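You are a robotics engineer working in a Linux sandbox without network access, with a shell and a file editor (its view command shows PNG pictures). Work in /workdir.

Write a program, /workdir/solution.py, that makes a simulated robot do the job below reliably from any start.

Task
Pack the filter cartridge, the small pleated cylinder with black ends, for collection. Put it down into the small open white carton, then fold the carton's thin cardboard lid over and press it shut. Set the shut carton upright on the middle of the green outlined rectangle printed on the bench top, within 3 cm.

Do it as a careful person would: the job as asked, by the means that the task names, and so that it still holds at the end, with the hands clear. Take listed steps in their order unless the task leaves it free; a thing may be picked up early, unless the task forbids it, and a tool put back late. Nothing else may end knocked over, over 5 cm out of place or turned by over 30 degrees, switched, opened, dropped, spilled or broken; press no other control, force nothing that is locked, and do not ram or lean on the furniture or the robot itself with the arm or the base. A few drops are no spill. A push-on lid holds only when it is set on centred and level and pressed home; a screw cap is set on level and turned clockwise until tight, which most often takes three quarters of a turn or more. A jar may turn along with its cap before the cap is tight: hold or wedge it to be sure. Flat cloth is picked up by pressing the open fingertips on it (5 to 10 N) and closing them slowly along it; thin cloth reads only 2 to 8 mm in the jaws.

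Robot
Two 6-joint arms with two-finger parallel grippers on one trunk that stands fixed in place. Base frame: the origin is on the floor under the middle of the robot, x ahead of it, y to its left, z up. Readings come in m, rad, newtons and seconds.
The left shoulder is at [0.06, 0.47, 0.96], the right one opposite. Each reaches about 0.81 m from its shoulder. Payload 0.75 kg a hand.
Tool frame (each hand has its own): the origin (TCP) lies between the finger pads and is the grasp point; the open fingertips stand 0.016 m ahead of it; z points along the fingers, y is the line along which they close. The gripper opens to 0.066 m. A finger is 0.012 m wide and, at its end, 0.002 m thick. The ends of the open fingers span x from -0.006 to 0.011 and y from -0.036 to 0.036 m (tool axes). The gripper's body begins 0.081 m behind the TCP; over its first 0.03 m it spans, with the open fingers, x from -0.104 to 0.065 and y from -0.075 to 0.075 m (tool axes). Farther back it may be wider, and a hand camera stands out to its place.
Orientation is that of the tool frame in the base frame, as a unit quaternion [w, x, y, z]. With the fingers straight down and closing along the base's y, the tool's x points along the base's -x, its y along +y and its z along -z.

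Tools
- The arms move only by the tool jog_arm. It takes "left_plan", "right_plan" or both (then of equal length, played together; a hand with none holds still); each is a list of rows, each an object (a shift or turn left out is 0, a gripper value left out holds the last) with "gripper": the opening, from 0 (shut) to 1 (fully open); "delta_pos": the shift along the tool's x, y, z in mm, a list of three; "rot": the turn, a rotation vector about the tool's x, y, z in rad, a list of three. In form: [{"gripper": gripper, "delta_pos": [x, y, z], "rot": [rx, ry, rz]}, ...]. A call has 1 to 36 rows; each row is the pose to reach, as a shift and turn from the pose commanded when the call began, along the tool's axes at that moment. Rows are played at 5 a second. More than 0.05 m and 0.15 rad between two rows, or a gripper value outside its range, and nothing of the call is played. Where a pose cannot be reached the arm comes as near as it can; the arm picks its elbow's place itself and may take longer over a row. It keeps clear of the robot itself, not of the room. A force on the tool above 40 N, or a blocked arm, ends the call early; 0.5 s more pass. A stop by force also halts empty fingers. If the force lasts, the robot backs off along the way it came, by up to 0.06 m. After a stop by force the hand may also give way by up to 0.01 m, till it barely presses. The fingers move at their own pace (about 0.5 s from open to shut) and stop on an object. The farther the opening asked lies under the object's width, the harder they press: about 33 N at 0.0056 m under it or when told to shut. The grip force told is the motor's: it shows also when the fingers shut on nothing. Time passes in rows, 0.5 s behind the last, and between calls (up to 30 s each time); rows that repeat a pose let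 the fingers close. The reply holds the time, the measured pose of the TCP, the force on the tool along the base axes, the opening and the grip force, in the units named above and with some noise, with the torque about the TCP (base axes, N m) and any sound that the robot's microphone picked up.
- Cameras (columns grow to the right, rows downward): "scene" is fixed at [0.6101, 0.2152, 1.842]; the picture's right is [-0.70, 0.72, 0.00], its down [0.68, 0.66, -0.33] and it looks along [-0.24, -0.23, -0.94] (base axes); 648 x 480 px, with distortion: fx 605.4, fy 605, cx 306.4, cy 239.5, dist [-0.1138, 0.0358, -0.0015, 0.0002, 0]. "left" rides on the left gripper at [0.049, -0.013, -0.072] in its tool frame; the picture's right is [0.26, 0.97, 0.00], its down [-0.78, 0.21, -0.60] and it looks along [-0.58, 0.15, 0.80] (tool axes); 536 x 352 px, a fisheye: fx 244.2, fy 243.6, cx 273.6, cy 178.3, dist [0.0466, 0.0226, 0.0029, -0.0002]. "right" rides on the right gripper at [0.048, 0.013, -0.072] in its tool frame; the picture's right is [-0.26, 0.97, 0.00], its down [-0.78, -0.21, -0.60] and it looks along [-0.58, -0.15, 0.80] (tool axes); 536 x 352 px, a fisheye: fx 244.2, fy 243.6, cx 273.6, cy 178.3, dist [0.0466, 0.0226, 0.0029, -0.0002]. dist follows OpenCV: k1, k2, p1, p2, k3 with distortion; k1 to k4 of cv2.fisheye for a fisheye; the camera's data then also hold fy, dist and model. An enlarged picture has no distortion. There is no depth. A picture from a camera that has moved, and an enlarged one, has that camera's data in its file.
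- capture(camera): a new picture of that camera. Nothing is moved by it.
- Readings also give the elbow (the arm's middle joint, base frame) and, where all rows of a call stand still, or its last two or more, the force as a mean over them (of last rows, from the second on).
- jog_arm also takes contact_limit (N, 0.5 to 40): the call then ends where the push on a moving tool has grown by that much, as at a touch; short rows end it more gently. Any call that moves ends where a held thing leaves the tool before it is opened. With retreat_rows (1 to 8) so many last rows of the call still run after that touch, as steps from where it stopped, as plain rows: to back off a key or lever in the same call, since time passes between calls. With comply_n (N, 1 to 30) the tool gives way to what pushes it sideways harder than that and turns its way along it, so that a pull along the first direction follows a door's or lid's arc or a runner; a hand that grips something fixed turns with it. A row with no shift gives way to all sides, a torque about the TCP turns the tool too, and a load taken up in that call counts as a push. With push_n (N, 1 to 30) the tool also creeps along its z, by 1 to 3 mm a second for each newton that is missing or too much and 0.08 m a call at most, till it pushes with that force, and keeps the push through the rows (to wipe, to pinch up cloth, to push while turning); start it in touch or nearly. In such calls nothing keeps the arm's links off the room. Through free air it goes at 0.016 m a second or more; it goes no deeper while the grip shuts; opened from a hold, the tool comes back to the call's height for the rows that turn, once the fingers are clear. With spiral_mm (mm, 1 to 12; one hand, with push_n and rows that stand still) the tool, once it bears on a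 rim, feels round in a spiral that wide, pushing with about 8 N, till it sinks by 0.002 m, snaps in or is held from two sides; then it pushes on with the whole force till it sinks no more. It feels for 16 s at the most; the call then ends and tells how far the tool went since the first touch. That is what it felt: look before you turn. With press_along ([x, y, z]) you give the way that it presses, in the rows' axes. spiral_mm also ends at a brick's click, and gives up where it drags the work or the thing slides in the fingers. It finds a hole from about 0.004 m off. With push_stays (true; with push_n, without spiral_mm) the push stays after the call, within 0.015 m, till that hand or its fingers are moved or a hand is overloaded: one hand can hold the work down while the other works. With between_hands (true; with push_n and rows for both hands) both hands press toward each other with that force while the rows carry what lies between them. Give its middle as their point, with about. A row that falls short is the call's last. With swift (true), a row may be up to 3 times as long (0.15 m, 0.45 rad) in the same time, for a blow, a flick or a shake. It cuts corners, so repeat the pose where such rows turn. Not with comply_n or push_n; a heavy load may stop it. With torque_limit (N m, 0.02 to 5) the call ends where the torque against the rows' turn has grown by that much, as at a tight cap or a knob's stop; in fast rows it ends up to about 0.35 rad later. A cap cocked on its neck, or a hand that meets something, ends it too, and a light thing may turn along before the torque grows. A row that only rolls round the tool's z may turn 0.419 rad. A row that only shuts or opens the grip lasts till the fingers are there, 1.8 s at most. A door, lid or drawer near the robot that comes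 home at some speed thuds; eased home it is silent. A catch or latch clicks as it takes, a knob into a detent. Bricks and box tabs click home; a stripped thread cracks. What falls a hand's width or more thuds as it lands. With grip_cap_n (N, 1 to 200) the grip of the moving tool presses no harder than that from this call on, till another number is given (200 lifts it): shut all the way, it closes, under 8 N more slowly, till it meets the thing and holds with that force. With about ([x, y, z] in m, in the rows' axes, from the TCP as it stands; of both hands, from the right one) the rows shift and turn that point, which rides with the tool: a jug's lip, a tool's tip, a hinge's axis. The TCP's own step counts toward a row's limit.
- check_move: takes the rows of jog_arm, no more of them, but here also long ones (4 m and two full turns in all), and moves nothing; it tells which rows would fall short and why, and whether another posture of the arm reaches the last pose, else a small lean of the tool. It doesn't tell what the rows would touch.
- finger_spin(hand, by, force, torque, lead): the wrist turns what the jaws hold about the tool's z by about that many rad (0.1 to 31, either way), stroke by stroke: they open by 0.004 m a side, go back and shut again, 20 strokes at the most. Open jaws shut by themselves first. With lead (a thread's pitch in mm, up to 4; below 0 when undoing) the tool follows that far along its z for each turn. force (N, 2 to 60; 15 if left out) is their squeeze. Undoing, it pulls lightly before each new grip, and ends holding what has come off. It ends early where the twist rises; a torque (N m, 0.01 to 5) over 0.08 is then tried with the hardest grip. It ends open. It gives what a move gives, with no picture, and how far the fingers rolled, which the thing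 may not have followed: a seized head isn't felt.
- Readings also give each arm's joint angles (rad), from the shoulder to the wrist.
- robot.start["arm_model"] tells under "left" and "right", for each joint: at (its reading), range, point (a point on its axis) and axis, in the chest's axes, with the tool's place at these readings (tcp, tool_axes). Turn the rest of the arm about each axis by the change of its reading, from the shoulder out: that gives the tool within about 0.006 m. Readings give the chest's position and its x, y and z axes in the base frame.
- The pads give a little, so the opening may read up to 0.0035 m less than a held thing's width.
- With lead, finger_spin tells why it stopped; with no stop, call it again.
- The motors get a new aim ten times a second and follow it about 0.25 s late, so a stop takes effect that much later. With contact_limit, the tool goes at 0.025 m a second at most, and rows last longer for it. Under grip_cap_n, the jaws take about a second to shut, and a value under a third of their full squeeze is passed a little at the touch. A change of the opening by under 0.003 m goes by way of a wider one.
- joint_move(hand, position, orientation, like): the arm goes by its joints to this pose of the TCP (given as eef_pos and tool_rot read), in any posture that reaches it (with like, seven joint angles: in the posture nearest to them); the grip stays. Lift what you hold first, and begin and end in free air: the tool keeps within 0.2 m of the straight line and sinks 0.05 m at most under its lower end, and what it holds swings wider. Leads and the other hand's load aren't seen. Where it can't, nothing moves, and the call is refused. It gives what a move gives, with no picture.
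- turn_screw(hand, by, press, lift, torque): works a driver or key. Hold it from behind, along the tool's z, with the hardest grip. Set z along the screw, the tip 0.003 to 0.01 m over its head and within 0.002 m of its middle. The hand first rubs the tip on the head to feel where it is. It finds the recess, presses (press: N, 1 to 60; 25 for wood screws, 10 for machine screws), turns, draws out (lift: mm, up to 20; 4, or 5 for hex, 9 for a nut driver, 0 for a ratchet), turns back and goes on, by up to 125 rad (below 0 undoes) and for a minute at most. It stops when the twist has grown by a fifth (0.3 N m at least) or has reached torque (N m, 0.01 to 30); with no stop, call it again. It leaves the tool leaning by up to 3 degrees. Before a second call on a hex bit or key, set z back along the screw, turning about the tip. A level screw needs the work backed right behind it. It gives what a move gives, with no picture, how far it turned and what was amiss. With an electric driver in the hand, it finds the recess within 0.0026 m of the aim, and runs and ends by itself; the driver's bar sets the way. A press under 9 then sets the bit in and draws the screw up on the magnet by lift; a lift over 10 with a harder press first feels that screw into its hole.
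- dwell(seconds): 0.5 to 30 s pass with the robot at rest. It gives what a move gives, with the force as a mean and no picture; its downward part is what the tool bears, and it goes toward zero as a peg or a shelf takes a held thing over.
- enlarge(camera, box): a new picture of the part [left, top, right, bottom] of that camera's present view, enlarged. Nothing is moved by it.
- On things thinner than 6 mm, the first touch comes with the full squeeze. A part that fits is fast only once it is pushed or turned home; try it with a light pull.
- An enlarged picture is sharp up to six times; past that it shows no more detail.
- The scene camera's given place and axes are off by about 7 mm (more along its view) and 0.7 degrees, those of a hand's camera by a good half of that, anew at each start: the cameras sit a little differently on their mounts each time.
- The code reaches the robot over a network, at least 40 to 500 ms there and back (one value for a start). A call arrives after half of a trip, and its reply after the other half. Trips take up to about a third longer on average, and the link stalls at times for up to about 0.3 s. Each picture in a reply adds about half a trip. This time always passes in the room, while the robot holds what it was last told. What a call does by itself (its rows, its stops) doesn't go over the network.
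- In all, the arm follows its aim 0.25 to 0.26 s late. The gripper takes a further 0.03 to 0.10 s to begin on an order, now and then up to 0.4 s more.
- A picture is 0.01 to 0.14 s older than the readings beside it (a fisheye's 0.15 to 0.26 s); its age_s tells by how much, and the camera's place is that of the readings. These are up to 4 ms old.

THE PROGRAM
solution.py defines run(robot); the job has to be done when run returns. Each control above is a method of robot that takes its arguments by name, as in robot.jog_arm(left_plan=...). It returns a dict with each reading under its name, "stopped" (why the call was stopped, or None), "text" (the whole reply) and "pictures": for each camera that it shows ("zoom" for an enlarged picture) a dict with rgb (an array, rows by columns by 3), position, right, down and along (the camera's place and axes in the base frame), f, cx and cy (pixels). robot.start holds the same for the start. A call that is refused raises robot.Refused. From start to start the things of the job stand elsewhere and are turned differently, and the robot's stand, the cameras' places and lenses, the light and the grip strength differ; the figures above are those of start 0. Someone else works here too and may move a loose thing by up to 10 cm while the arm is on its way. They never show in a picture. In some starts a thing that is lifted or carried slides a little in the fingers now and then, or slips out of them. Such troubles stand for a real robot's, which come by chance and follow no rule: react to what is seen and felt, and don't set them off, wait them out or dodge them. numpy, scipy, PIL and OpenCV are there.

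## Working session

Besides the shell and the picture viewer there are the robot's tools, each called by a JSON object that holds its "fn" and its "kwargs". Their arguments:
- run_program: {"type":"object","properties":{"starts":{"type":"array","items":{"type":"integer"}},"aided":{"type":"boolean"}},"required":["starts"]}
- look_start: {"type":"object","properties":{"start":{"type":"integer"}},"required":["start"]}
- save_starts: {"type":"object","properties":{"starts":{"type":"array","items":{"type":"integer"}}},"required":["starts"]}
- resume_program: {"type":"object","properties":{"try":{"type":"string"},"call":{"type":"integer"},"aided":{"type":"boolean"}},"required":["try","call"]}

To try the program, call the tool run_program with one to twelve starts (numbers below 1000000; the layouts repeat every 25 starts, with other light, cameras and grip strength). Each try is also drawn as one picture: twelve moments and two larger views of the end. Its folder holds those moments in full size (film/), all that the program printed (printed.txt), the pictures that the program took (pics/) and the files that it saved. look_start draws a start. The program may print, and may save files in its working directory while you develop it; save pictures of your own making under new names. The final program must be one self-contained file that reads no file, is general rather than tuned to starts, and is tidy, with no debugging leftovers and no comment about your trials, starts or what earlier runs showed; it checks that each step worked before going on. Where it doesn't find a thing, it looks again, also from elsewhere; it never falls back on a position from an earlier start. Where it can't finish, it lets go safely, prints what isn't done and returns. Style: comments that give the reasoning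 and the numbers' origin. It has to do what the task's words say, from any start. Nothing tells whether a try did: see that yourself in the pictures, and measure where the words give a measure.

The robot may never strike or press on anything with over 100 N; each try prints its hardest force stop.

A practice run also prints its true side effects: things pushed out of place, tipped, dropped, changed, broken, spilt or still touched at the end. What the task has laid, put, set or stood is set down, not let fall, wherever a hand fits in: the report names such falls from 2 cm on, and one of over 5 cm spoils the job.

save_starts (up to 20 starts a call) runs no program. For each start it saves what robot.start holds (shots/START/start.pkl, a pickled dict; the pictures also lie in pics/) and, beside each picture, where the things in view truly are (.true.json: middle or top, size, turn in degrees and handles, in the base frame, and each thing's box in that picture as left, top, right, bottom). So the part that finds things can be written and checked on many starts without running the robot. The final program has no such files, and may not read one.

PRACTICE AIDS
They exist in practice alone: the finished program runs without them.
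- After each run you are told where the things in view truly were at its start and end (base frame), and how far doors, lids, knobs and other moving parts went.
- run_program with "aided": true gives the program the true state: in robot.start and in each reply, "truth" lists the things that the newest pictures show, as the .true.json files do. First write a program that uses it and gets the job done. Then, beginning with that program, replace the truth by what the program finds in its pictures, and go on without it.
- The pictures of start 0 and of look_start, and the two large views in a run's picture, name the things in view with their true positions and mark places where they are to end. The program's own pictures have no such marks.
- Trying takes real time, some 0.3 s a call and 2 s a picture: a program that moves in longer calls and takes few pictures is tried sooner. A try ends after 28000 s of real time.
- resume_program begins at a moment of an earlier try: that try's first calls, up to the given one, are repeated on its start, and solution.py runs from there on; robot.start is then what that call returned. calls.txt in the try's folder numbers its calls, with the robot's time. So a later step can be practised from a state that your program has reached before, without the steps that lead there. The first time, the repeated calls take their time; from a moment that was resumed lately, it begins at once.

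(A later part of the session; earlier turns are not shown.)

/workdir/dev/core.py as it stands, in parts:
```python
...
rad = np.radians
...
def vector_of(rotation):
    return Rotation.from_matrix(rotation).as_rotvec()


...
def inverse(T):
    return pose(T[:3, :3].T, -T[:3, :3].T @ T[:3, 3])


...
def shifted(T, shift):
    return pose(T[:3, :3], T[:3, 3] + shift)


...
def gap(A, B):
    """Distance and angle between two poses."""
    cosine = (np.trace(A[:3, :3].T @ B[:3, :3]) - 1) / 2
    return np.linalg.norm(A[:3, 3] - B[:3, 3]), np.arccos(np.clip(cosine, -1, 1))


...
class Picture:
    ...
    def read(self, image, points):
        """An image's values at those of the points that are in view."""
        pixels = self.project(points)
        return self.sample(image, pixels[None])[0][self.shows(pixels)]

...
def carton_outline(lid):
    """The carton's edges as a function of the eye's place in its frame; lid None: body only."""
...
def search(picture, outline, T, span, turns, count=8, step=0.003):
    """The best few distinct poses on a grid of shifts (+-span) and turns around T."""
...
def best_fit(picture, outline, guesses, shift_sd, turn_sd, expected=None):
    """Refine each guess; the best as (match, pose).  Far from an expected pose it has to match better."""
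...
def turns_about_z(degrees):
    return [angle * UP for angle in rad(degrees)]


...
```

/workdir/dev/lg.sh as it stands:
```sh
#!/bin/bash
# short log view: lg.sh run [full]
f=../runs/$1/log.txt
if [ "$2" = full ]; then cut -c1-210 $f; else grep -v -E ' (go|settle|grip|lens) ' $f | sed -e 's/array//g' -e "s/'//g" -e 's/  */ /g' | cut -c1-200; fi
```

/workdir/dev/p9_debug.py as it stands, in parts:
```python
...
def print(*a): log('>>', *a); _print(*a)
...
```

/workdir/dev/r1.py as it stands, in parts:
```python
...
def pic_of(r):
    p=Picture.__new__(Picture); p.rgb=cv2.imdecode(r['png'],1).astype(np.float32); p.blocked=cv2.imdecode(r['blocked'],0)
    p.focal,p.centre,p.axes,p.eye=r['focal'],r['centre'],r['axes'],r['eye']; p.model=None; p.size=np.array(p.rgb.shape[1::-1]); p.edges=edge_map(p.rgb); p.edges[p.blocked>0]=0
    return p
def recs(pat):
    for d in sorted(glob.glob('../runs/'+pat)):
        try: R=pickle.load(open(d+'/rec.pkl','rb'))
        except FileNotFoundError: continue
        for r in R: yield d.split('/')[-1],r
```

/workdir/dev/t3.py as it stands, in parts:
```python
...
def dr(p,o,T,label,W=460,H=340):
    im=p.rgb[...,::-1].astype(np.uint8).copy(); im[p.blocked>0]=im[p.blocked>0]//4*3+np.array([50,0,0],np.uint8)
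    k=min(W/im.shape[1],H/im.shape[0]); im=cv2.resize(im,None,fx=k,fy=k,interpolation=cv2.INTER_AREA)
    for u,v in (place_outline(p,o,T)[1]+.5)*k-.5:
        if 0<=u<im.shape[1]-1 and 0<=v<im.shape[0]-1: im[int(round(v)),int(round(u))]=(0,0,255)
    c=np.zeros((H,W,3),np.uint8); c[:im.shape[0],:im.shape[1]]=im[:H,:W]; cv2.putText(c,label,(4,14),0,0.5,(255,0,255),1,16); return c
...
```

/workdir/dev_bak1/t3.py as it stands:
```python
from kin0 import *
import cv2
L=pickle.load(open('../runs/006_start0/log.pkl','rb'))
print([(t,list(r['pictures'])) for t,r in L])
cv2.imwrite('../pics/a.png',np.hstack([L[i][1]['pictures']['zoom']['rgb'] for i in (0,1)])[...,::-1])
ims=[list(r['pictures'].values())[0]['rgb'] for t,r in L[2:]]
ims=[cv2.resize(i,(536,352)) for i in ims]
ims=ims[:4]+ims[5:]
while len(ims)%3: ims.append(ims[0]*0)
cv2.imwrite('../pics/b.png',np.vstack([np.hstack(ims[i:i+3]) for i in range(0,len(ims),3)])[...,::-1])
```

```bash
cd /workdir/dev; cat p3_scene.py; cat dm2.py; cat p9_debug.py; cat t27.py
```

```text
# -------------------------------------------------------------- finding things
# How far a fit may stray in the scene camera: a thing stands level on the bench.
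ON_BENCH = ((0.01, 0.01, 0.003), (0.005, 0.005, 0.1))
CELL = 0.0025                                   # of the views from straight above


def turns_about_z(degrees):
    return [angle * UP for angle in rad(degrees)]


def share(flags):
    return float(np.mean(flags)) if len(flags) else 0.0


class Carton:
    name, least_match, turns = "carton", 0.42, (-5, 0, 5)
    body = np.array([(-BOX_X, -BOX_Y, 0), (BOX_X, BOX_Y, BOX_H)])

    def __init__(self, T, lid):
        self.pose, self.lid, self.outline = T, lid, carton_outline(lid)
        parts = [apply(T @ frame, box_points(-half, half, 0.008)) for frame, half in carton_boxes(lid)]
        self.points = np.vstack(parts[1:])
        self.convex_parts = [np.vstack(parts[:5]), *parts[5:]]

    def distance(self, points):
        """From the body to points in its own frame."""
        return box_distance(points, *self.body)

    def contains(self, point):
        return self.distance(apply(inverse(self.pose), point)) < 0.005


class Cartridge:
    name, least_match, turns = "cartridge", 0.4, (0,)
    body = np.array([(-CART_R, -CART_R, -CART_HALF), (CART_R, CART_R, CART_HALF + SPIGOT_H)])

    def __init__(self, T):
        self.pose, self.outline, self.standing = T, cartridge_outline, lean(T) < 0.7
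        rims = [ring(CART_R, z) for z in np.linspace(-CART_HALF, CART_HALF, 5)]
        self.points = apply(T, np.vstack(rims + [ring(SPIGOT_R, CART_HALF + SPIGOT_H, 6)]))
        self.convex_parts = [self.points]

    def distance(self, points):
        return np.maximum(box_distance(points, *self.body), np.linalg.norm(points[..., :2], axis=-1) - CART_R)


def mouth_points(T):
    """A lattice over the opening of a carton, just within its rim."""
    return apply(T, box_points((-0.041, -0.026, BOX_H), (0.041, 0.026, BOX_H), 0.004))


def looks_like_carton(picture, T):
    """0 to 1: colourless, and mostly not black, though the inside is in deep shade."""
    points = mouth_points(T)
    pale = (picture.read(picture.tint, points) < 0.22) & (picture.read(picture.level, points) > 0.2)
    return min(1.0, share(pale) / 0.6)


def carton_proof(picture, carton):
    """0 to 1.  Corners of the bench, the print and the trays match two sides well, so the other two count."""
    def side(number, eye):
        points, tangents = carton.outline(eye)
        chosen = np.round(np.arctan2(points[:, 1] / BOX_Y, points[:, 0] / BOX_X) / (np.pi / 2)) % 4 == number
        return points[chosen], tangents[chosen]
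    scores = sorted(match(picture, partial(side, number), carton.pose) for number in range(4))
    return np.mean(scores[:2]) * looks_like_carton(picture, carton.pose)


def looks_like_cartridge(picture, T):
    """0 to 1: black caps, much lighter pleats between them, and bench on most sides."""
    def darkest(points):
        """Levels at these points or, as a cap is thin, up to 0.002 m off along the axis."""
        pixels = picture.project(apply(T, points + np.outer([-0.002, 0, 0.002], UP)[:, None]))
        colourless = picture.shows(pixels) & (picture.sample(picture.tint, pixels) < 0.3)
        return np.where(colourless, picture.sample(picture.level, pixels), 1).min(axis=0)

    def blackness(points):
        return share(np.clip((0.7 - darkest(points)) / 0.2, 0, 1))

    eye = apply(inverse(T), picture.eye)
    slant, near = abs(unit(eye)[2]), np.sign(eye[2]) * UP
    facing = ring(CART_R, 0, 32)
    facing = facing[unit(facing) @ unit(eye * [1, 1, 0]) > 0.6]
    band = (CART_HALF - CAP / 2) * near
    score = blackness(ring(0.7 * CART_R, 0) + CART_HALF * near if slant > 0.35 else facing + band)
    if slant < 0.65:                              # else the flank is too foreshortened to judge
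        contrast = share(picture.read(picture.level, apply(T, facing))) / (share(darkest(facing - band)) + 0.02)
        score *= min(1.0, blackness(facing - band) / 0.5) * np.clip((contrast - 1.1) / 0.3, 0, 1)
    around = T[:3, 3] + ring(0.042, 0)
    bench = share((picture.read(picture.level, around) > 0.55) & (picture.read(picture.tint, around) < 0.22))
    return score * np.clip((bench - 0.2) / 0.3, 0, 1)


def sweep(picture, outline, looks_right, T, turns):
    """Likely poses for a thing, posed like T, all over the bench; the best first."""
    tile, fits = 0.04, []
    for x in np.arange(WORK_X[0] + tile, WORK_X[1], 2 * tile):
        for y in np.arange(WORK_Y[0] + tile, WORK_Y[1], 2 * tile):
            middle = pose(T[:3, :3], [x, y, T[2, 3]])
            if not picture.shows(picture.project(middle[:3, 3] + ring(tile, 0, 4))).any():
                continue
            for guess in search(picture, outline, middle, (tile, tile, 0), turns, count=2, step=0.004):
                if looks_right(picture, guess) > 0.2:
                    score, fit = best_fit(picture, outline, [guess], *ON_BENCH)
                    fits.append((score * looks_right(picture, fit), fit))
    distinct = []
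    for _, fit in sorted(fits, key=lambda entry: -entry[0]):
        if all(gap(fit, other)[0] > 0.03 for other in distinct):
            distinct.append(fit)
    return distinct


def evidence(picture, outline, T):
    """Like match, but summed, so that outlines of different lengths can be compared.
    A line laid at random scores about 0.2."""
    return (match(picture, outline, T) - 0.2) * place_outline(picture, outline, T)[3].sum()


def fit_lid(picture, poses, lids, likely, leeway):
    """Of these carton poses and lid angles the pair that explains most, as a Carton.

    Seen along its edge's arc the lid looks alike at many angles; then the likely one wins."""
    def explains(option):
        return evidence(picture, carton_outline(option[1]), option[0]) * (1.1 if option[1] == likely else 1)
    options = sorted(((T, lid) for T in poses for lid in lids), key=explains)[-4:]
    return Carton(*max(((refine(picture, carton_outline(lid), T, *leeway), lid) for T, lid in options), key=explains))


def fit_carton(view, guess, likely_lid):
    """The carton near a guess, either way round and with its lid at any angle: (proof, Carton).

    The open lid looks much like a shut carton, so the search reaches a lid's length."""
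    for _ in range(2):
        picture = view.close_up(guess[:3, 3] + ring(0.11, BOX_H), 0.03)
        turns, poses = turns_about_z([-10, -5, 0, 5, 10]), []
        for outline in (carton_outline(None), carton_outline(likely_lid)):
            for T in search(picture, outline, guess, (0.07, 0.07, 0), turns, count=4, step=0.002):
                T = refine(picture, outline, T, *ON_BENCH)
                poses += [T, T @ pose(rot_z(np.pi), 0)]
        seen = fit_lid(picture, poses, range(0, 151, 5), likely_lid, ON_BENCH)
        proof, found = carton_proof(picture, seen), carton_at(seen.pose[:2, 3], bearing(seen.pose[:3, 0]))
        if proof < 0.3 or gap(found, guess)[0] < 0.04:
            break
        guess = found                             # the lid may have been out of the enlargement
    return proof, Carton(found, seen.lid)


def fit_cartridge(picture, middle, span, floor, plausible):
    """The cartridge, standing or lying, near a point: (match, Cartridge).

    plausible(T), 0 to 1, weeds out the many fits that the pleats' own edges allow."""
    guesses = search(picture, cartridge_outline, standing_at(middle, floor), (span, span, 0), [0 * UP],
                     count=4, step=0.002)
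    for turns in np.arange(0, 180, 7.5).reshape(8, 3):
        guesses += search(picture, cartridge_outline, lying_at(middle, 0, floor), (span, span, 0),
                          turns_about_z(turns), count=4, step=0.002)
    fits = [refine(picture, cartridge_outline, T, *ON_BENCH) for T in guesses if plausible(T) > 0.1]
    if not fits:
        return 0.0, Cartridge(guesses[0])
    score, T = max(((match(picture, cartridge_outline, T) * plausible(T), T) for T in fits), key=lambda fit: fit[0])
    if lean(T) < 0.7:
        return score, Cartridge(standing_at(T[:2, 3], floor))
    # Only the spigot tells one end from the other.
    T = max((T, T @ pose(rot_x(np.pi), 0)), key=partial(evidence, picture, cartridge_outline))
    return match(picture, cartridge_outline, T) * plausible(T), Cartridge(lying_at(T[:2, 3], bearing(T[:3, 2]), floor))


def best_of(fits, sure, least, doubt):
    """The first fit that is sure, else the best one if it will do, else None.  doubt(pose) counts against it."""
    best = (least, None)
    for score, thing in fits:
        best = max(best, (score - doubt(thing.pose), thing), key=lambda entry: entry[0])
        if best[0] > sure:
            break
    return best[1]


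def find_carton(view, expected, likely_lid, doubt):
    """True fits score 0.45 and more; others up to 0.34."""
    def fits():
        if expected is not None:
            yield fit_carton(view, expected, likely_lid)
        for lid, turns in ((likely_lid, 360), (None, 180)):
            guesses = sweep(view.whole, carton_outline(lid), looks_like_carton, carton_at((0, 0), 0),
                            turns_about_z(np.arange(0, turns, 9)))
            for guess in sorted(guesses[:12], key=lambda T: -carton_proof(view.whole, Carton(T, lid)))[:3]:
                yield fit_carton(view, guess, likely_lid)
    return best_of(fits(), 0.44, 0.36, doubt)


def find_inside(view, carton):
    """The cartridge in the open carton, by the edges that show through its mouth.

    True fits score 0.5 and more; the corners of an empty carton up to 0.4."""
    def within_walls(T):
        return carton.distance(apply(inverse(carton.pose), Cartridge(T).points)).max() < 0.003
    picture = view.close_up(mouth_points(carton.pose), 0.01)
    picture.keep_only(mouth_points(carton.pose))
    score, cartridge = fit_cartridge(picture, carton.pose[:2, 3], 0.026, BENCH_Z + FLOOR, within_walls)
    return cartridge if score > 0.45 else None


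def find_cartridge(view, carton, expected, doubt):
    """The cartridge on the bench.  True fits score 0.5 and more; others up to 0.35."""
    def fit(guess):
        picture = view.close_up(guess[:3, 3] + ring(0.03, 0), 0.03)
        reach = np.linalg.norm(guess[:3, 3] - picture.eye)
        picture.block(part for part in carton.convex_parts if np.linalg.norm(part.mean(axis=0) - picture.eye) < reach)
        return fit_cartridge(picture, guess[:2, 3], 0.016, BENCH_Z, partial(looks_like_cartridge, picture))

    def fits():
        if expected is not None:
            yield fit(expected)
        for T, turns in ((standing_at((0, 0)), [0]), (lying_at((0, 0), 0), np.arange(0, 180, 15))):
            for guess in sweep(view.whole, cartridge_outline, looks_like_cartridge, T, turns_about_z(turns))[:3]:
                if not carton.contains(guess[:3, 3]):
                    yield fit(guess)
    return best_of(fits(), 0.5, 0.42, doubt)


def find_mark(picture):
    """The green rectangle's pose, or None: thin green lines with bench on both sides."""
    red, green, blue = np.moveaxis(picture.rgb, 2, 0)
    greenness = cv2.GaussianBlur((2 * green - red - blue) / (red + green + blue + 30), (0, 0), 0.7)
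    grid = bench_grid(CELL)
    pixels = picture.project(grid)
    lines = cv2.morphologyEx(picture.sample(greenness, pixels), cv2.MORPH_TOPHAT, np.ones((5, 5)))
    lines = cv2.GaussianBlur(np.minimum(lines / 0.03, 1), (0, 0), 1.0)
    pale = (picture.sample(picture.tint, pixels) < 0.2) & (picture.sample(picture.level, pixels) > 0.5)
    pale = cv2.blur(pale.astype(np.float32), (55, 55))
    border = along_lines(mark_border(MARK_LINE / 2), CELL)[0]
    found = []
    for yaw in rad(np.arange(0, 180, 2)):
        rows, columns = np.round(border @ rot_z(yaw).T / CELL + 60).astype(int).T[:2]
        stencil = np.zeros((121, 121), np.float32)
        np.add.at(stencil, (rows, columns), 1 / len(border))
        scores = pale * cv2.filter2D(lines, -1, stencil, borderType=cv2.BORDER_CONSTANT)
        found.append((scores.max(), pose(rot_z(yaw), grid.reshape(-1, 3)[scores.argmax()])))
    guess = max(found, key=lambda entry: entry[0])[1]
    score, mark = best_fit(picture, mark_outline, [guess], *ON_BENCH)
    return mark if score > 0.4 else None


def mark_corners(mark):
    return apply(mark, [corner for corner, _ in mark_border(0)])


def from_edge(points, mark):
    """How far points lie within the bench.  The rectangle is printed 0.02 m from the
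    bench's near and right edges, so its own borders are taken as these."""
    return np.min(points[..., :2] - mark_corners(mark)[:, :2].min(axis=0), axis=-1)


class Bench:
    """A map of the bench top: how far each spot is from its edge and from other things."""

    def __init__(self, picture, mark, things):
        grid = bench_grid(CELL)
        pixels = picture.project(grid)
        level, tint = picture.sample(picture.level, pixels), picture.sample(picture.tint, pixels)
        # Bare bench is bench-coloured and smooth; the shadows on it are soft.
        rough = cv2.morphologyEx(cv2.GaussianBlur(level, (0, 0), 0.7), cv2.MORPH_GRADIENT, np.ones((3, 3)))
        taken = (level < 0.45) | (tint > 0.2) | (rough > 0.065)
        # The print is flat, and carton and cartridge are known in 3D: none goes on the map.
        known = np.zeros(picture.level.shape, np.float32)
        for corners in (mark_corners(mark), *(thing.points for thing in things)):
            cv2.fillConvexPoly(known, cv2.convexHull(picture.project(corners).astype(np.int32)), 1)
        known = cv2.dilate(picture.sample(known, pixels), np.ones((13, 13))) > 0
        self.to_edge = from_edge(grid, mark)
        taken = (np.where(known, tint > 0.5, taken) & (self.to_edge > 0)).astype(np.uint8)
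        taken = cv2.morphologyEx(taken, cv2.MORPH_CLOSE, np.ones((5, 5)))
        taken = cv2.morphologyEx(taken, cv2.MORPH_OPEN, np.ones((9, 9)))
        self.to_things = CELL * cv2.distanceTransform(1 - taken, cv2.DIST_L2, 5)

    @staticmethod
    def at(table, points):
        cells = np.round((points[..., :2] - [WORK_X[0], WORK_Y[0]]) / CELL).astype(int)
        rows, columns = np.moveaxis(np.clip(cells, 0, np.subtract(table.shape, 1)), -1, 0)
        return table[rows, columns]

    def spots(self, room):
        """Places for a thing that needs this much room around its middle."""
        grid = bench_grid(0.02).reshape(-1, 3)
        return grid[(self.at(self.to_edge, grid) > room - 0.02) & (self.at(self.to_things, grid) > room)]


import sys,pickle,cv2,numpy as np
ims=[]
for a in sys.argv[1:]:
    r,i=a.split(':'); D=pickle.load(open(f'../runs/{r.replace("_","_start")}/dbg.pkl','rb')); ims+=[D[int(k)] for k in i.split(',')]
cols=min(5,len(ims))
while len(ims)%cols: ims.append(ims[0]*0)
cv2.imwrite('../pics/a.png',np.vstack([np.hstack(ims[i:i+cols]) for i in range(0,len(ims),cols)])[...,::-1])


# ---- development hooks
import pickle, time
DBG = []; TRUTH = {}; CLOCK = [0]
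np.set_printoptions(linewidth=200, suppress=True, precision=1)
def _draw(pic, items, label, W=330, H=250):
    im = pic.rgb.astype(np.uint8).copy(); im[pic.blocked > 0] = im[pic.blocked > 0] // 4 * 3 + np.array([0, 0, 50], np.uint8)
    k = min(W / im.shape[1], H / im.shape[0]); im = cv2.resize(im, None, fx=k, fy=k, interpolation=cv2.INTER_AREA)
    for o, T in items:
        for u, v in (place_outline(pic, o, T)[1] + .5) * k - .5:
            if 0 <= u < im.shape[1] - 1 and 0 <= v < im.shape[0] - 1: im[int(round(v)), int(round(u))] = (255, 0, 0)
    o = np.zeros((H, W, 3), np.uint8); o[:im.shape[0], :im.shape[1]] = im[:H, :W]
    cv2.putText(o, f'{len(DBG)} {label}', (4, 14), 0, 0.45, (255, 0, 255), 1, 16); DBG.append(o)
LAST = {}; LINES = []
def log(*a): LINES.append('%5.1f ' % CLOCK[0] + ' '.join(str(x) for x in a))
_print = print
def print(*a): log('>>', *a); _print(*a)
_best_fit = best_fit
def best_fit(picture, outline, *a):
    r = _best_fit(picture, outline, *a); LAST['fit'] = (picture, outline, *r); return r
REC = []
def rec(kind, p, **k):
    REC.append(dict(kind=kind, n=len(DBG) - 1, png=cv2.imencode('.png', p.rgb.astype(np.uint8))[1], blocked=cv2.imencode('.png', p.blocked)[1], focal=p.focal, centre=p.centre, axes=p.axes, eye=p.eye, **k))
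_fit_lid = fit_lid
def fit_lid(picture, *a):
    c = _fit_lid(picture, *a); s = carton_proof(picture, c); _draw(picture, [(c.outline, c.pose)], 'lid %d %.2f' % (c.lid, s)); log('fit_lid', len(DBG) - 1, c.lid, '%.2f' % s); return c
_fit_cartridge = fit_cartridge
def fit_cartridge(picture, m, span, floor, *a):
    s, c = _fit_cartridge(picture, m, span, floor, *a); _draw(picture, [(c.outline, c.pose)], 'cart %.2f' % s)
    log('fit_cart', len(DBG) - 1, 'inside' if floor > BENCH_Z else 'bench', c.standing, '%.2f %.2f' % (s, looks_like_cartridge(picture, c.pose))); return s, c
def _wrap(cls, name, after, static=False):
    f = getattr(cls, name)
    def g(*a, **k):
        ok = False; r = None
        try: r = f(*a, **k); ok = True; return r
        finally: after(ok, r, *a, **k)
    setattr(cls, name, staticmethod(g) if static else g)
def _aim(ok, r, arm, thing, span, view=None):
    p, o, s, T = LAST['fit']; _draw(p, [(o, T)], f'{arm.hand} {thing.name} %.2f' % s)
    rec('aim', p, hand=arm.hand, name=thing.name, pose=thing.pose, lid=getattr(thing, 'lid', None), span=span, reading=arm.reading, found=T, ok=ok, score=s, after=arm.pose, holding=bool(arm.trail))
    log('aim', len(DBG) - 1, arm.hand, thing.name, ok, '%.2f' % s, 'd', (T - thing.pose)[:3, 3] * 1e3, 'shift', arm.shift * 1e3, 'twist', np.degrees(vector_of(arm.twist)))
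_wrap(Arm, 'aim_at', _aim)
_wrap(Arm, 'find_lens', lambda ok, r, arm: log('lens', arm.hand, '%.2f' % LAST['fit'][2], arm.lens[:3, 3] * 1e3))
def _err(tag):
    return lambda ok, r, arm, *a, **k: log(tag, arm.hand, 'at', arm.pose[:3, 3] * 1e3, 'err', (arm.pose - arm.goal)[:3, 3] * 1e3, 'F', LAST.get(arm.hand), 'op %.1f' % (arm.opening * 1e3), 'click' * arm.clicked)
for n in ('go', 'settle', 'grip'): _wrap(Arm, n, _err(n))
def _hand(ok, r, arm, view, grip):
    p, o, s, T = LAST['fit']; _draw(p, [(o, T)], 'in hand %.2f' % s); D = r @ grip
    rec('hand', p, tool=arm.pose, grip=grip, found=T, score=s)
    log('in_hand', len(DBG) - 1, '%.2f' % s, (r - inverse(grip))[:3, 3] * 1e3, np.degrees(vector_of(D[:3, :3])))
_wrap(Job, 'in_hand', _hand, True)
def _survey(ok, r, job):
    if r: log('SURVEY carton', job.carton.pose[:2, 3] * 1e3, '%.0f' % np.degrees(bearing(job.carton.pose[:3, 0])), job.carton.lid, 'cart', job.cartridge.pose[:2, 3] * 1e3, job.cartridge.standing, 'packed', job.packed, 'shut', job.shut, 'mark', job.mark[:2, 3] * 1e3, TRUTH or '')
_wrap(Job, 'survey', _survey)
_plan_carry = plan_carry
def plan_carry(bench, thing, holds, goals, *a, **k):
    t = time.time(); r = _plan_carry(bench, thing, holds, goals, *a, **k)
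    log('plan', thing.name, len(holds), len(goals), '%.1fs' % (time.time() - t), r and (r[0].hand, 'w%.0f' % (r[0].width * 1e3), 'tilt %.0f' % np.degrees(np.arcsin(-r[0].pose[2, 0])), 'cost %.1f' % r[0].cost, 'to', r[2][:2, 3] * 1e3, '%.0f' % np.degrees(bearing(r[2][:3, 1]) - np.pi / 2), 'n', len(r[1]), 'h %.0f' % ((r[1][0] - thing.pose)[2, 3] * 1e3)))
    return r
class _Spy:
    def __init__(s, robot): s._r = robot
    def __getattr__(s, n):
        f = getattr(s._r, n)
        if n in ('start', 'Refused'): return f
        def g(**k):
            r = f(**k); CLOCK[0] = r.get('t', CLOCK[0])
            for h in HANDS:
                if h + '_contact_force' in r: LAST[h] = np.round(r[h + '_contact_force']).astype(int)
            extra = [l for l in r['text'].split('\n') if not l.startswith(('t:', 'left', 'right', 'chest')) and l.strip()]
            if n in ('jog_arm', 'joint_move', 'dwell') and (extra or r['stopped']): log('  !', n, r['stopped'], extra)
            for t in r.get('truth', []):
                if 'top' not in t and ('carton' in t['name'] or 'filter' in t['name']): TRUTH[t['name'][-6:]] = t.get('now', (t['centre'], t.get('yaw'), t.get('tilt')))
            return r
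        return g
_run = run
def run(robot):
    try: _run(_Spy(robot))
    finally:
        open('log.txt', 'w').write('\n'.join(LINES) + '\n'); pickle.dump(DBG, open('dbg.pkl', 'wb')); pickle.dump(REC, open('rec.pkl', 'wb'))
exec(open('t3.py').read().split("if __name__")[0])
_boxes=carton_boxes; BR=[0]
def carton_boxes(lid):
    return _boxes(lid)+([(pose(np.eye(3),[0,0,BOX_H-0.001]),np.array([BOX_X+BR[0],BOX_Y+BR[0],0.0005]))] if BR[0] else [])
def fit(p,r,tsd):
    span=r['span']; o=carton_outline(r['lid'])
    turns=turns_about_z((-5,0,5) if span>0.015 else [0]); y=rad(3 if span>0.015 else 2)
    leeway=((span/2,span/2,0.005),(min(y,tsd),min(y,tsd),y))
    G=search(p,o,r['pose'],(span,span,0.01),turns,step=span/10)
    return best_fit(p,o,G,*leeway,r['pose'])
def one(d):
    out=[]
    R=[r for _,r in recs(d) if r['kind']=='aim' and r['name']=='carton' and r['ok']]; P=[pic_of(r) for r in R]
    for br,tsd in ((0,3),(0.005,3),(0.008,3),(0.005,1),(0.008,1)):
        BR[0]=br; carton_outline.cache_clear(); row=[]
        for r,p in zip(R,P):
            s,T=fit(p,r,rad(tsd)); row.append((int(d[:3]),int(d[9:]),r['n'],r['holding'],r['span'],s,np.degrees(lean(T)),*(T-r['pose'])[:3,3]*1e3,*np.degrees(vector_of(T[:3,:3]@r['pose'][:3,:3].T))))
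        out.append(np.array(row).reshape(-1,13))
    return np.array(out)
from multiprocessing import Pool
A=np.concatenate(Pool(2).map(one,[d.split('/')[-1] for d in sorted(glob.glob('../runs/01[5-8]*'))]),1); pickle.dump(A,open('t27.pkl','wb'))
np.set_printoptions(precision=2)
for a in A:
    for h in (0,1):
        for big in (1,0):
            m=a[(a[:,3]==h)&((a[:,4]>0.015)==big)]; print(h,big,len(m),'score',np.percentile(m[:,5],[0,10,50]),'tilt',np.percentile(m[:,6],[50,90,100]),end=' | ')
    print()
for a in A: print(a[(a[:,1]==66)&(a[:,3]==1)][:,5:])
```

```bash
cd /workdir/dev; python dm2.py 020_60:32,38,49,55,67,73,84,31,26,27; cat r1.py; cat t3.py | head -30
```

```text
import sys,glob,pickle
exec(open('core.py').read())
np.set_printoptions(linewidth=200,suppress=True,precision=1)
def pic_of(r):
    p=Picture.__new__(Picture); p.rgb=cv2.imdecode(r['png'],1).astype(np.float32); p.blocked=cv2.imdecode(r['blocked'],0)
    p.focal,p.centre,p.axes,p.eye=r['focal'],r['centre'],r['axes'],r['eye']; p.model=None; p.size=np.array(p.rgb.shape[1::-1]); p.edges=edge_map(p.rgb); p.edges[p.blocked>0]=0
    return p
def recs(pat):
    for d in sorted(glob.glob('../runs/'+pat)):
        try: R=pickle.load(open(d+'/rec.pkl','rb'))
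        except FileNotFoundError: continue
        for r in R: yield d.split('/')[-1],r
exec(open('r1.py').read())
def dr(p,o,T,label,W=460,H=340):
    im=p.rgb[...,::-1].astype(np.uint8).copy(); im[p.blocked>0]=im[p.blocked>0]//4*3+np.array([50,0,0],np.uint8)
    k=min(W/im.shape[1],H/im.shape[0]); im=cv2.resize(im,None,fx=k,fy=k,interpolation=cv2.INTER_AREA)
    for u,v in (place_outline(p,o,T)[1]+.5)*k-.5:
        if 0<=u<im.shape[1]-1 and 0<=v<im.shape[0]-1: im[int(round(v)),int(round(u))]=(0,0,255)
    c=np.zeros((H,W,3),np.uint8); c[:im.shape[0],:im.shape[1]]=im[:H,:W]; cv2.putText(c,label,(4,14),0,0.5,(255,0,255),1,16); return c
if __name__=='__main__':
  rows=[]
  for name,r in recs('014*'):
    for nm,n,lid in (('014_start10',14,140),('014_start13',5,135),('014_start12',23,135)):
        if name==nm and r['n']==n and r['kind']=='aim':
            p=pic_of(r); span=r['span']; leeway=((span/2,span/2,0.005),rad(3)); o=carton_outline(lid)
            rows.append(np.vstack([dr(p,carton_outline(r['lid']),r['found'],nm+' %d'%r['lid']),dr(p,o,refine(p,o,r['found'],*leeway,r['pose']),str(lid))]))
  cv2.imwrite('../pics/a.png',np.hstack(rows))
```

View /workdir/pics/a.png

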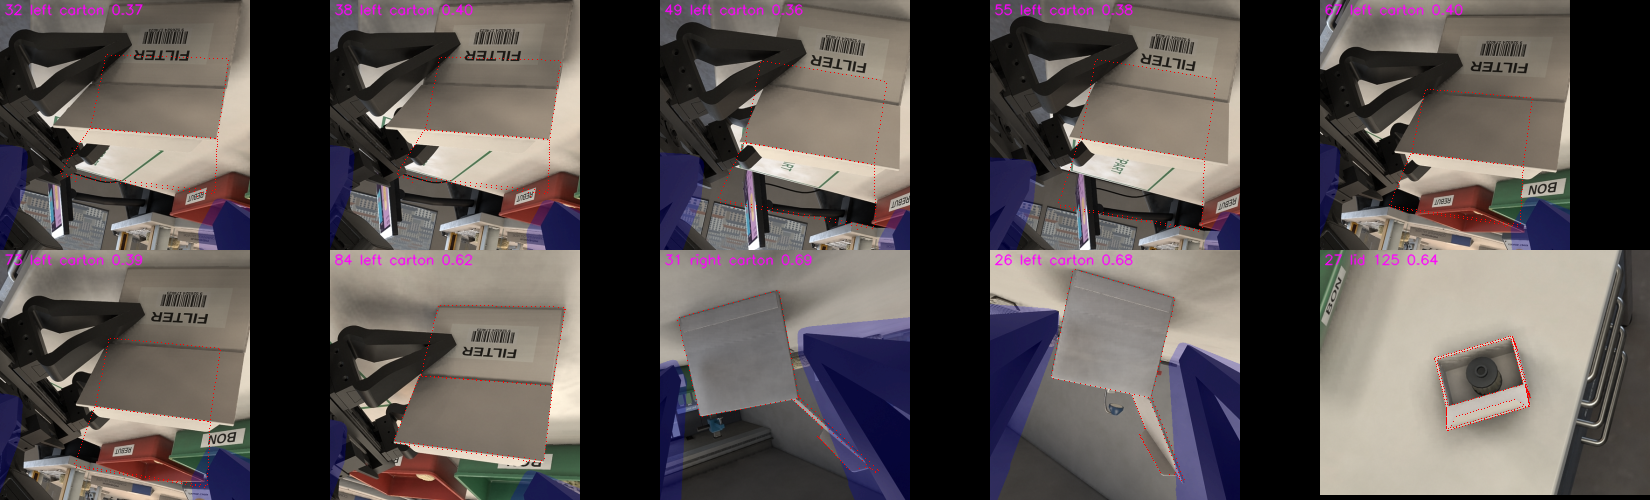

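```bash
cd /workdir/dev; export OMP_NUM_THREADS=1 OPENBLAS_NUM_THREADS=1; cat > t28.py <<'E'
exec(open('t3.py').read().split("if __name__")[0])
import collections
S=collections.defaultdict(list)
for pat in ('01[4-8]*','020*'):
  for name,r in recs(pat):
    if r['kind']=='aim' and r['span']>0.015 and r['ok']:
        d=(r['found']-r['pose'])[:3,3]*1e3
        dist,ang=gap(r['after'],r['reading'])
        S[r['hand'],r['name'],r['span'],r['holding']].append((*np.abs(d),r['score'],dist*1e3,np.degrees(ang)))
for k,v in S.items():
    v=np.array(v); print(k,len(v),'maxxy',np.percentile(v[:,:2].max(1),[50,90,100]),'z',np.percentile(v[:,2],[50,90,100]),'score',np.percentile(v[:,3]*100,[0,10,50]),'dist',np.percentile(v[:,4],[50,90,100]),'ang',np.percentile(v[:,5],[50,90,100]))
rows=[]
for name,r in recs('020_start60'):
    if r['kind']=='aim' and not r['ok'] and r['hand']=='left':
        p=pic_of(r); o=carton_outline(r['lid']); span=0.04
        leeway=((span/2,span/2,0.005),rad([3,3,3]))
        G=search(p,o,r['pose'],(span,span,0.01),turns_about_z((-5,0,5)),step=0.003)
        s,T=best_fit(p,o,G,*leeway,r['pose']); print(r['n'],s,(T-r['pose'])[:3,3]*1e3,np.degrees(vector_of(T[:3,:3]@r['pose'][:3,:3].T)))
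        rows.append(dr(p,o,T,'%d %.2f'%(r['n'],s),330,250))
cv2.imwrite('../pics/a.png',np.hstack(rows))
E
python t28.py
```

```text
('right', 'carton', 0.03, False) 111 maxxy [ 4.3 16.1 24.7] z [ 1.2 11.  15. ] score [55.4 59.2 61.9] dist [15.6 16.6 27.9] ang [3.9 4.2 7.1]
('left', 'carton', 0.03, False) 77 maxxy [ 9.  16.6 28.3] z [ 2.8  8.1 13.6] score [46.8 55.7 64.4] dist [11.  19.  32.5] ang [3.2 5.  6.1]
('left', 'cartridge', 0.03, False) 65 maxxy [ 7.4 12.9 27.6] z [ 2.   6.4 10.7] score [43.5 62.4 73.5] dist [11.1 17.8 25.1] ang [2.  3.4 4.4]
('left', 'carton', 0.024, True) 46 maxxy [2.3 4.3 6.2] z [1.8 3.7 8.4] score [53.8 61.2 67.3] dist [11.3 20.9 27.4] ang [3.6 5.3 7.1]
('left', 'carton', 0.024, False) 46 maxxy [ 8.3 15.7 24.6] z [ 6.  11.8 13.5] score [45.9 51.9 57.6] dist [13.4 23.6 32.4] ang [3.1 5.4 7.8]
32 0.37315630716227843 [ 8.9  7.2 -3.9] [ 0.5 -0.4 -0.7]
38 0.3920165531316928 [12.5  5.  -6. ] [ 0.9 -0.2 -0.6]
49 0.3701420626689999 [30.   6.9  1.5] [5.1 1.  0.1]
55 0.3896161593328885 [21.  11.8  4.9] [ 4.2  1.4 -0.8]
67 0.45523109705845605 [ 45.7 -17.9  -1.5] [-0.2 -1.5 -1.7]
73 0.5311436413924342 [38.6  5.9  9.5] [ 1.3 -0.4 -1.4]
```

View /workdir/pics/a.png

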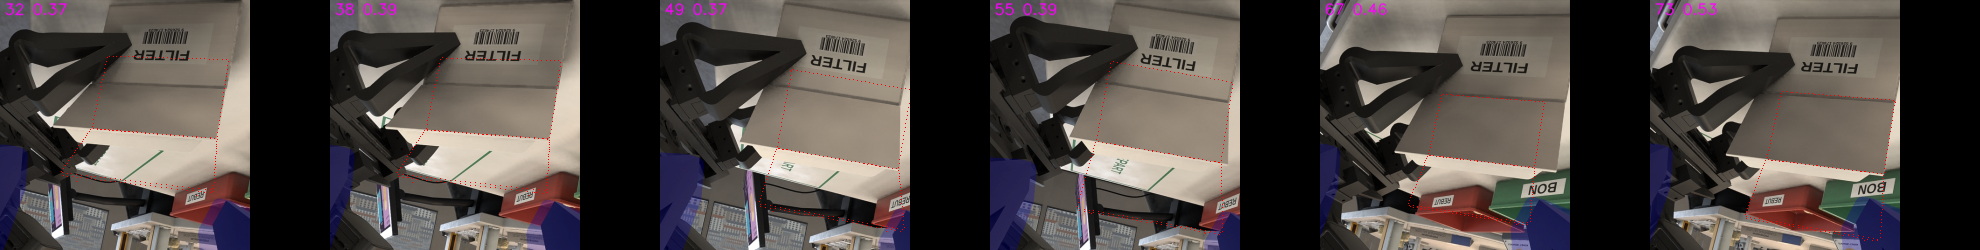

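```bash
cd /workdir/dev; export OMP_NUM_THREADS=1 OPENBLAS_NUM_THREADS=1; cat > t29.py <<'E'
exec(open('t3.py').read().split("if __name__")[0])
rows=[]
for name,r in recs('020_start60'):
    if r['kind']=='aim' and not r['ok'] and r['hand']=='left':
        p=pic_of(r); o=carton_outline(r['lid']); span=0.06
        leeway=((span/2,span/2,0.02),rad([3,3,3]))
        G=search(p,o,r['pose'],(span,span,0.04),turns_about_z((-5,0,5)),step=0.004,count=16)
        s,T=best_fit(p,o,G,*leeway,r['pose']); print(r['n'],s,(T-r['pose'])[:3,3]*1e3,np.degrees(vector_of(T[:3,:3]@r['pose'][:3,:3].T)), 'eye',p.eye*1e3,'read',r['reading'][:3,3]*1e3)
        rows.append(dr(p,o,T,'%d %.2f'%(r['n'],s),330,250))
cv2.imwrite('../pics/a.png',np.hstack(rows))
E
python t29.py; ./lg.sh 020_start60 full | awk '$1>250 && $1<270' | cut -c1-200; ./lg.sh 020_start60 full | grep lens
```

```text
32 0.5787862412053677 [  0.3  27.9 -27.1] [ 3.3 -0.6  2.2] eye [ 430.9  327.  1097.6] read [ 461.5  215.3 1089. ]
38 0.6257787233958063 [  1.5  28.5 -26.8] [ 3.2 -0.6  2.5] eye [ 431.   327.9 1098.1] read [ 461.1  216.3 1089.8]
49 0.4215764730960872 [14.4 21.3 15.2] [-0.3  1.7 -3.9] eye [ 456.3  295.4 1098.6] read [ 469.9  181.4 1090.7]
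55 0.56640325999933 [ 15.4  25.9 -26.6] [ 2.1 -1.   2.7] eye [ 459.5  289.9 1103.4] read [ 472.8  176.1 1095. ]
67 0.5630813512641376 [59.  -6.5 -2.9] [ 0.2 -1.  -1.7] eye [ 360.6  339.  1100.5] read [ 411.   235.4 1091.3]
73 0.5931350273184606 [  5.1  33.7 -20.8] [4.1 0.2 2.5] eye [ 361.4  340.6 1099.7] read [ 412.   236.9 1090.5]
250.3 settle right at [448.6  69.7 973.4] err [ 0.7  0.3 -1.1] F [-2 -2 -7] op 65.9 
251.6 aim 30 right carton True 0.73 d [-6.   5.9  2.2] shift [ 4.6  2.3 -3.3] twist [1.9 1.5 0.1]
253.7 go right at [448.5  70.3 973.8] err [ 0.5  0.9 -0.7] F [-1 -1 -6] op 65.9 
253.7 settle right at [448.5  70.3 973.8] err [ 0.5  0.9 -0.7] F [-1 -1 -6] op 65.9 
254.9 aim 31 right carton True 0.69 d [ 0.1  0.5 -0.1] shift [ 4.1  2.2 -3.4] twist [ 1.8  1.2 -0.2]
258.0 go right at [478.1  86.2 968.7] err [1.6 0.2 0.2] F [-12 -19   0] op 65.9 
259.6 grip right at [478.3  86.4 968.6] err [1.8 0.4 0.1] F [ -9 -17   2] op 58.3 
264.8 aim 32 left carton False 0.37 d [ 7.1  9.  -2.8] shift [-4.2 28.2 -6.5] twist [0. 0. 0.]
264.8 >> Looking again: the left hand does not find the carton where it was.
 25.1 lens right 0.70 [-0.2 -5.5  0.6]
106.1 lens left 0.64 [-0.2 -0.8 -0.1]
```

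View /workdir/pics/a.png

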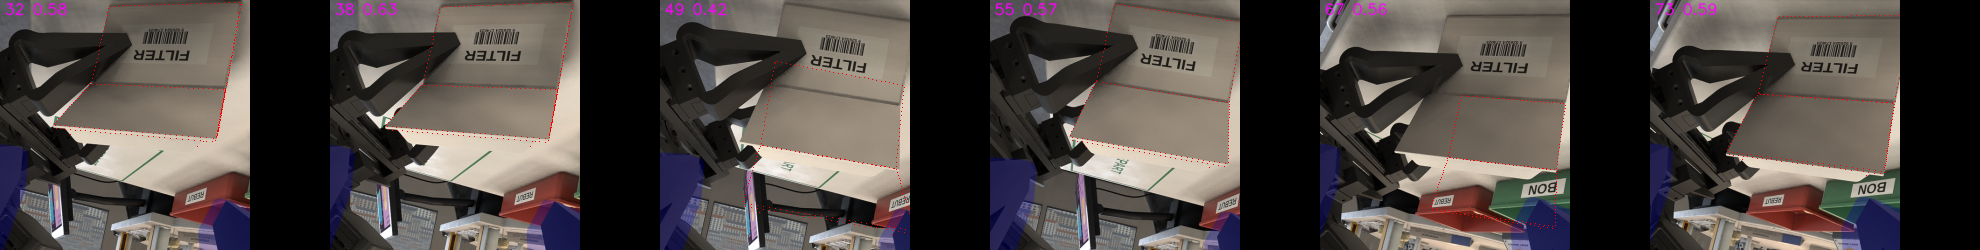

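```bash
cd /workdir/dev; export OMP_NUM_THREADS=1 OPENBLAS_NUM_THREADS=1; cat > t30.py <<'E'
exec(open('t3.py').read().split("if __name__")[0])
import collections
G=collections.defaultdict(list)
for pat in ('01[4-8]*','020*'):
  for name,r in recs(pat):
    if r['kind']!='aim' : continue
    first=r['span']>0.015 and not r['holding']
    L=G[name,r['hand']]
    if first: L.append(dict(first=r,last=None,ok=r['ok']))
    if r['ok'] and L: L[-1]['last']=r
    if not r['ok'] and L: L[-1]['ok']=False
E_=collections.defaultdict(list)
for k,L in G.items():
    hist=[]
    for e in L:
        if not e['ok']: continue
        r=e['first']; true=r['after']
        for nm,s in (('zero',np.zeros(3)),('last',hist[-1] if hist else None),('half',hist[-1]/2 if hist else None),('mean',np.mean(hist,0) if hist else None),('mean0',np.sum(hist,0)/(len(hist)+1) if hist else None)):
            if s is None or not hist: continue
            assumed=shifted(r['reading'],s)
            found=assumed@inverse(true)@r['pose']
            E_[nm,r['span']].append(np.abs((found-r['pose'])[:3,3])*1e3)
        hist.append((e['last']['after']-e['last']['reading'])[:3,3])
for k in sorted(E_):
    v=np.array(E_[k]); print(k,len(v),'xy',np.percentile(v[:,:2].max(1),[50,90,100]),'z',np.percentile(v[:,2],[50,90,100]))
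E
python t30.py
```

```text
('half', 0.024) 46 xy [ 7.9 18.3 24.6] z [ 7.7 13.6 15.1]
('half', 0.03) 142 xy [ 7.2 13.4 17.9] z [ 1.9  6.3 12.8]
('last', 0.024) 46 xy [ 8.3 15.7 24.6] z [ 6.  11.8 13.5]
('last', 0.03) 142 xy [ 5.2 12.3 15.8] z [ 1.6  7.1 14.8]
('mean', 0.024) 46 xy [ 7.9 16.1 24.5] z [ 6.7 13.1 16.3]
('mean', 0.03) 142 xy [ 4.9 12.3 14.9] z [ 1.5  6.  14.8]
('mean0', 0.024) 46 xy [ 8.3 17.7 24.5] z [ 7.3 13.9 15.9]
('mean0', 0.03) 142 xy [ 5.4 13.  17.9] z [ 1.7  5.9 14.1]
('zero', 0.024) 46 xy [10.5 25.9 32.8] z [ 7.3 15.  21.2]
('zero', 0.03) 142 xy [12.2 17.1 26.8] z [ 3.2  7.2 13.6]
```

```bash
cd /workdir/dev; export OMP_NUM_THREADS=1 OPENBLAS_NUM_THREADS=1; cat > t31.py <<'E'
exec(open('t3.py').read().split("if __name__")[0])
import time
def fit(p,r,span,zspan,zsd,count,step):
    o=carton_outline(r['lid']) if r['name']=='carton' else cartridge_outline
    turns=turns_about_z((-5,0,5) if r['name']=='carton' else [0])
    leeway=((span/2,span/2,zsd),rad(3))
    G=search(p,o,r['pose'],(span,span,zspan),turns,step=step,count=count)
    return best_fit(p,o,G,*leeway,r['pose'])
def one(d):
    out=[]
    for _,r in recs(d):
        if r['kind']=='aim' and r['span']>0.015 and not r['holding']:
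            p=pic_of(r); lever=np.linalg.norm((p.eye-r['pose'][:3,3])[:2]); z=0.01+0.1*lever
            t=time.time(); s,T=fit(p,r,0.03,z,z/2,12,0.003); t=time.time()-t
            out.append((int(d[:3]),int(d[9:]),r['n'],r['name']=='carton',r['span']*1e3,r['ok'],lever*1e3,r['score']*100,s*100,*(r['found']-r['pose'])[:3,3]*1e3,*(T-r['pose'])[:3,3]*1e3,gap(T,r['found'])[0]*1e3,np.degrees(gap(T,r['found'])[1]),t))
    return out
from multiprocessing import Pool
A=np.array(sum(Pool(2).map(one,[d.split('/')[-1] for d in sorted(glob.glob('../runs/01[5-8]*')+glob.glob('../runs/020*'))]),[])); pickle.dump(A,open('t31.pkl','wb'))
print(len(A),'time',A[:,-1].mean(),A[:,-1].max())
print('failed before'); print(A[A[:,5]==0][:,:-1])
ok=A[A[:,5]==1]; print('changed'); print(ok[(ok[:,-3]>3)|(np.abs(ok[:,8]-ok[:,7])>4)][:,:-1])
f=ok[ok[:,4]<25]; print('fold mean d',f[:,12:15].mean(0),f[:,12:15].std(0))
E
python t31.py
```

```text
299 time 0.21831876458132946 0.3498198986053467
failed before
[[ 15.   45.    8.    1.   30.    0.   89.   12.   31.4 -28.5   3.6  -2.6 -20.7  -1.9 -12.6  13.8   4.4]
 [ 15.   45.   11.    1.   30.    0.  156.4  32.5  35.2  25.8  24.3  -0.4  -2.3  16.4  26.2  39.5   3.9]
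 [ 15.   45.   14.    1.   30.    0.  180.   32.7  32.9  14.6  19.8  -0.9  11.3  21.4   4.1   6.2   1.7]
 [ 15.   45.   17.    1.   30.    0.  155.6  32.3  32.2  24.4  24.1   2.3   4.   25.4  15.6  24.4   3. ]
 [ 15.   45.   20.    1.   30.    0.   88.8  12.   31.6 -29.3   2.1  -1.6 -21.6  -1.7 -12.5  13.8   3. ]
 [ 15.   45.   23.    1.   30.    0.   93.8  23.3  46.4 -30.8   7.9  -2.3 -25.5   6.5  -7.1   7.3   3.8]
 [ 15.   45.   26.    1.   30.    0.   19.2  21.1  35.4 -27.2   3.8  -0.4  -2.7   5.6  -0.9  24.6   1.9]
 [ 15.   45.   29.    1.   30.    0.  179.9  35.1  33.1  15.1  29.   -1.2   9.9  21.1   6.5  12.2   4.1]
 [ 15.   45.   32.    1.   30.    0.   88.8  13.9  31.9 -25.8   2.9  -7.3 -22.8  -1.6 -10.9   6.4   6.1]
 [ 15.   45.   35.    1.   30.    0.  155.8  31.5  32.9  23.9  23.1   2.2   2.8  27.6  18.   26.7   2.5]
 [ 15.   45.   38.    1.   30.    0.   93.3  24.3  45.  -30.5   8.4  -2.2 -26.1   5.9  -7.4   7.3   4. ]
 [ 15.   45.   41.    1.   30.    0.   18.   23.   35.3 -25.3   4.3   4.5  -5.8   2.1   5.3  19.7   1.7]
 [ 15.   45.   44.    1.   30.    0.  179.4  32.   29.4  13.1  20.2   2.1  13.7   6.6   1.6  13.6   1.6]
 [ 15.   45.   47.    1.   30.    0.  156.3  32.8  31.3  23.4  23.6   2.7  22.9  23.2   3.4   1.    0.4]
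 [ 15.   45.   50.    1.   30.    0.   89.6  14.   33.2 -29.6   0.3  -1.9 -22.7  -1.6 -11.4  11.9   5.4]
 [ 15.   45.   53.    1.   30.    0.   93.6  23.8  45.6 -30.6   7.7  -2.2 -25.9   6.9  -7.1   6.8   3. ]
 [ 15.   45.   56.    1.   30.    0.   19.3  28.3  38.1  -4.5   5.6  -2.4 -28.3   4.9  -2.4  23.7   4.1]
 [ 15.   45.   59.    1.   30.    0.  180.3  32.4  31.4  14.9  20.   -1.2  13.4   6.6   1.1  13.7   2.7]
 [ 15.   45.   62.    1.   30.    0.  156.   31.5  31.8  24.2  24.2   2.3   4.   24.   15.7  24.2   2.6]
 [ 15.   45.   65.    1.   30.    0.   89.1  15.   19.1 -25.2   2.2  -8.5 -27.1  -1.6  -6.4   4.7   2.6]
 [ 15.   45.   68.    1.   30.    0.   93.9  25.3  45.1 -31.1   7.1  -2.3 -26.    6.6  -7.6   7.4   2.9]
 [ 15.   45.   71.    1.   30.    0.   17.8  28.   35.7  -4.6   4.4  -0.8  -2.2   5.9  -1.7   3.    4. ]
 [ 15.   45.   74.    1.   30.    0.  179.6  33.6  32.8  13.3  23.9   2.2  12.2  23.2   3.8   2.1   0.9]
 [ 18.   66.   21.    1.   30.    0.  188.1  23.9  21.7 -17.8   4.1   0.8  31.1  -3.4  -1.   49.5   5.2]
 [ 18.   66.   67.    1.   30.    0.  181.7  23.1  23.1   6.9 -10.3  -0.3   6.9 -10.2  -0.2   0.1   0. ]
 [ 18.   66.  113.    1.   30.    0.  187.1  24.   21.3 -18.5   4.7   0.9  30.8  -2.5  -2.6  50.    5.8]
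 [ 20.   60.   32.    1.   24.    0.  235.3  37.3  58.3   7.1   9.   -2.8   0.3  27.8 -27.1  31.6   4.5]
 [ 20.   60.   38.    1.   24.    0.  236.1  39.9  60.4  11.3   5.8  -5.3   1.2  28.1 -27.   32.7   4.2]
 [ 20.   60.   49.    1.   24.    0.  237.4  35.8  47.7   6.8  12.9   8.4  24.7  25.9  16.5  23.5   4. ]
 [ 20.   60.   55.    1.   24.    0.  229.9  37.7  56.5  10.1   8.3   3.8  15.4  25.9 -26.7  35.6   4.7]
 [ 20.   60.   67.    1.   24.    0.  230.4  39.6  54.4  26.3 -17.1   5.8   4.   34.6 -19.2  61.6   8.3]
 [ 20.   60.   73.    1.   24.    0.  229.9  39.1  49.7  23.4  -7.8   9.   35.    6.8  11.7  18.9   2.6]]
changed
[[ 15.   39.   17.    1.   24.    1.  238.2  60.4  56.2   7.1  12.8  -1.6   6.1  12.8  -1.7   1.1   0.6]
 [ 15.   40.   16.    1.   24.    1.  241.1  56.4  48.4   1.3   2.8  -2.3  -0.1   2.8  -2.8   1.5   0.8]
 [ 15.   42.   14.    1.   30.    1.  185.1  58.4  63.6   8.8   3.5  11.    8.    2.3  12.8   2.3   1.3]
 [ 15.   44.   21.    1.   24.    1.  237.1  58.7  54.1   5.2   8.1   0.6   4.    8.2  -0.1   1.4   0.9]
 [ 15.   49.   37.    1.   24.    1.  234.7  52.   60.1  -6.7  12.8 -10.1  -6.1  12.6 -11.2   1.3   0.4]
 [ 17.   14.  120.    1.   30.    1.   83.4  58.9  70.7   0.7  10.2   8.5   1.    7.3  14.7   6.8   1.4]
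 [ 18.   51.    2.    1.   30.    1.   36.2  66.6  70.7 -13.3   1.9   5.7 -15.1   1.    6.2   2.1   2.2]
 [ 18.   51.   17.    1.   24.    1.  236.3  45.9  59.  -10.   22.3  -7.5  -1.3  21.  -16.8  12.8   2.9]
 [ 18.   57.   23.    1.   24.    1.  236.2  49.2  60.3  24.6  20.6   7.3  -3.9  20.8 -22.8  41.4   7.7]
 [ 20.   59.    6.    1.   30.    1.  119.4  58.9  59.7 -12.4  -6.1  -6.4  -6.6 -10.6 -12.2   9.3   3.5]
 [ 20.   60.   24.    1.   30.    1.  187.   46.8  63.7  12.7  -1.9  13.6  12.5  -2.9  18.8   5.2   3.2]
 [ 20.   63.   23.    1.   30.    1.  200.5  59.6  66.4   5.4  21.2   8.6   6.4  21.7  12.2   3.8   3. ]
 [ 20.   67.   14.    1.   30.    1.  181.4  59.5  65.1  12.2  13.6  12.9  11.2  12.4  14.3   2.1   1.3]]
fold mean d [-2.1  4.9 -5. ] [6.5 6.9 7. ]
```

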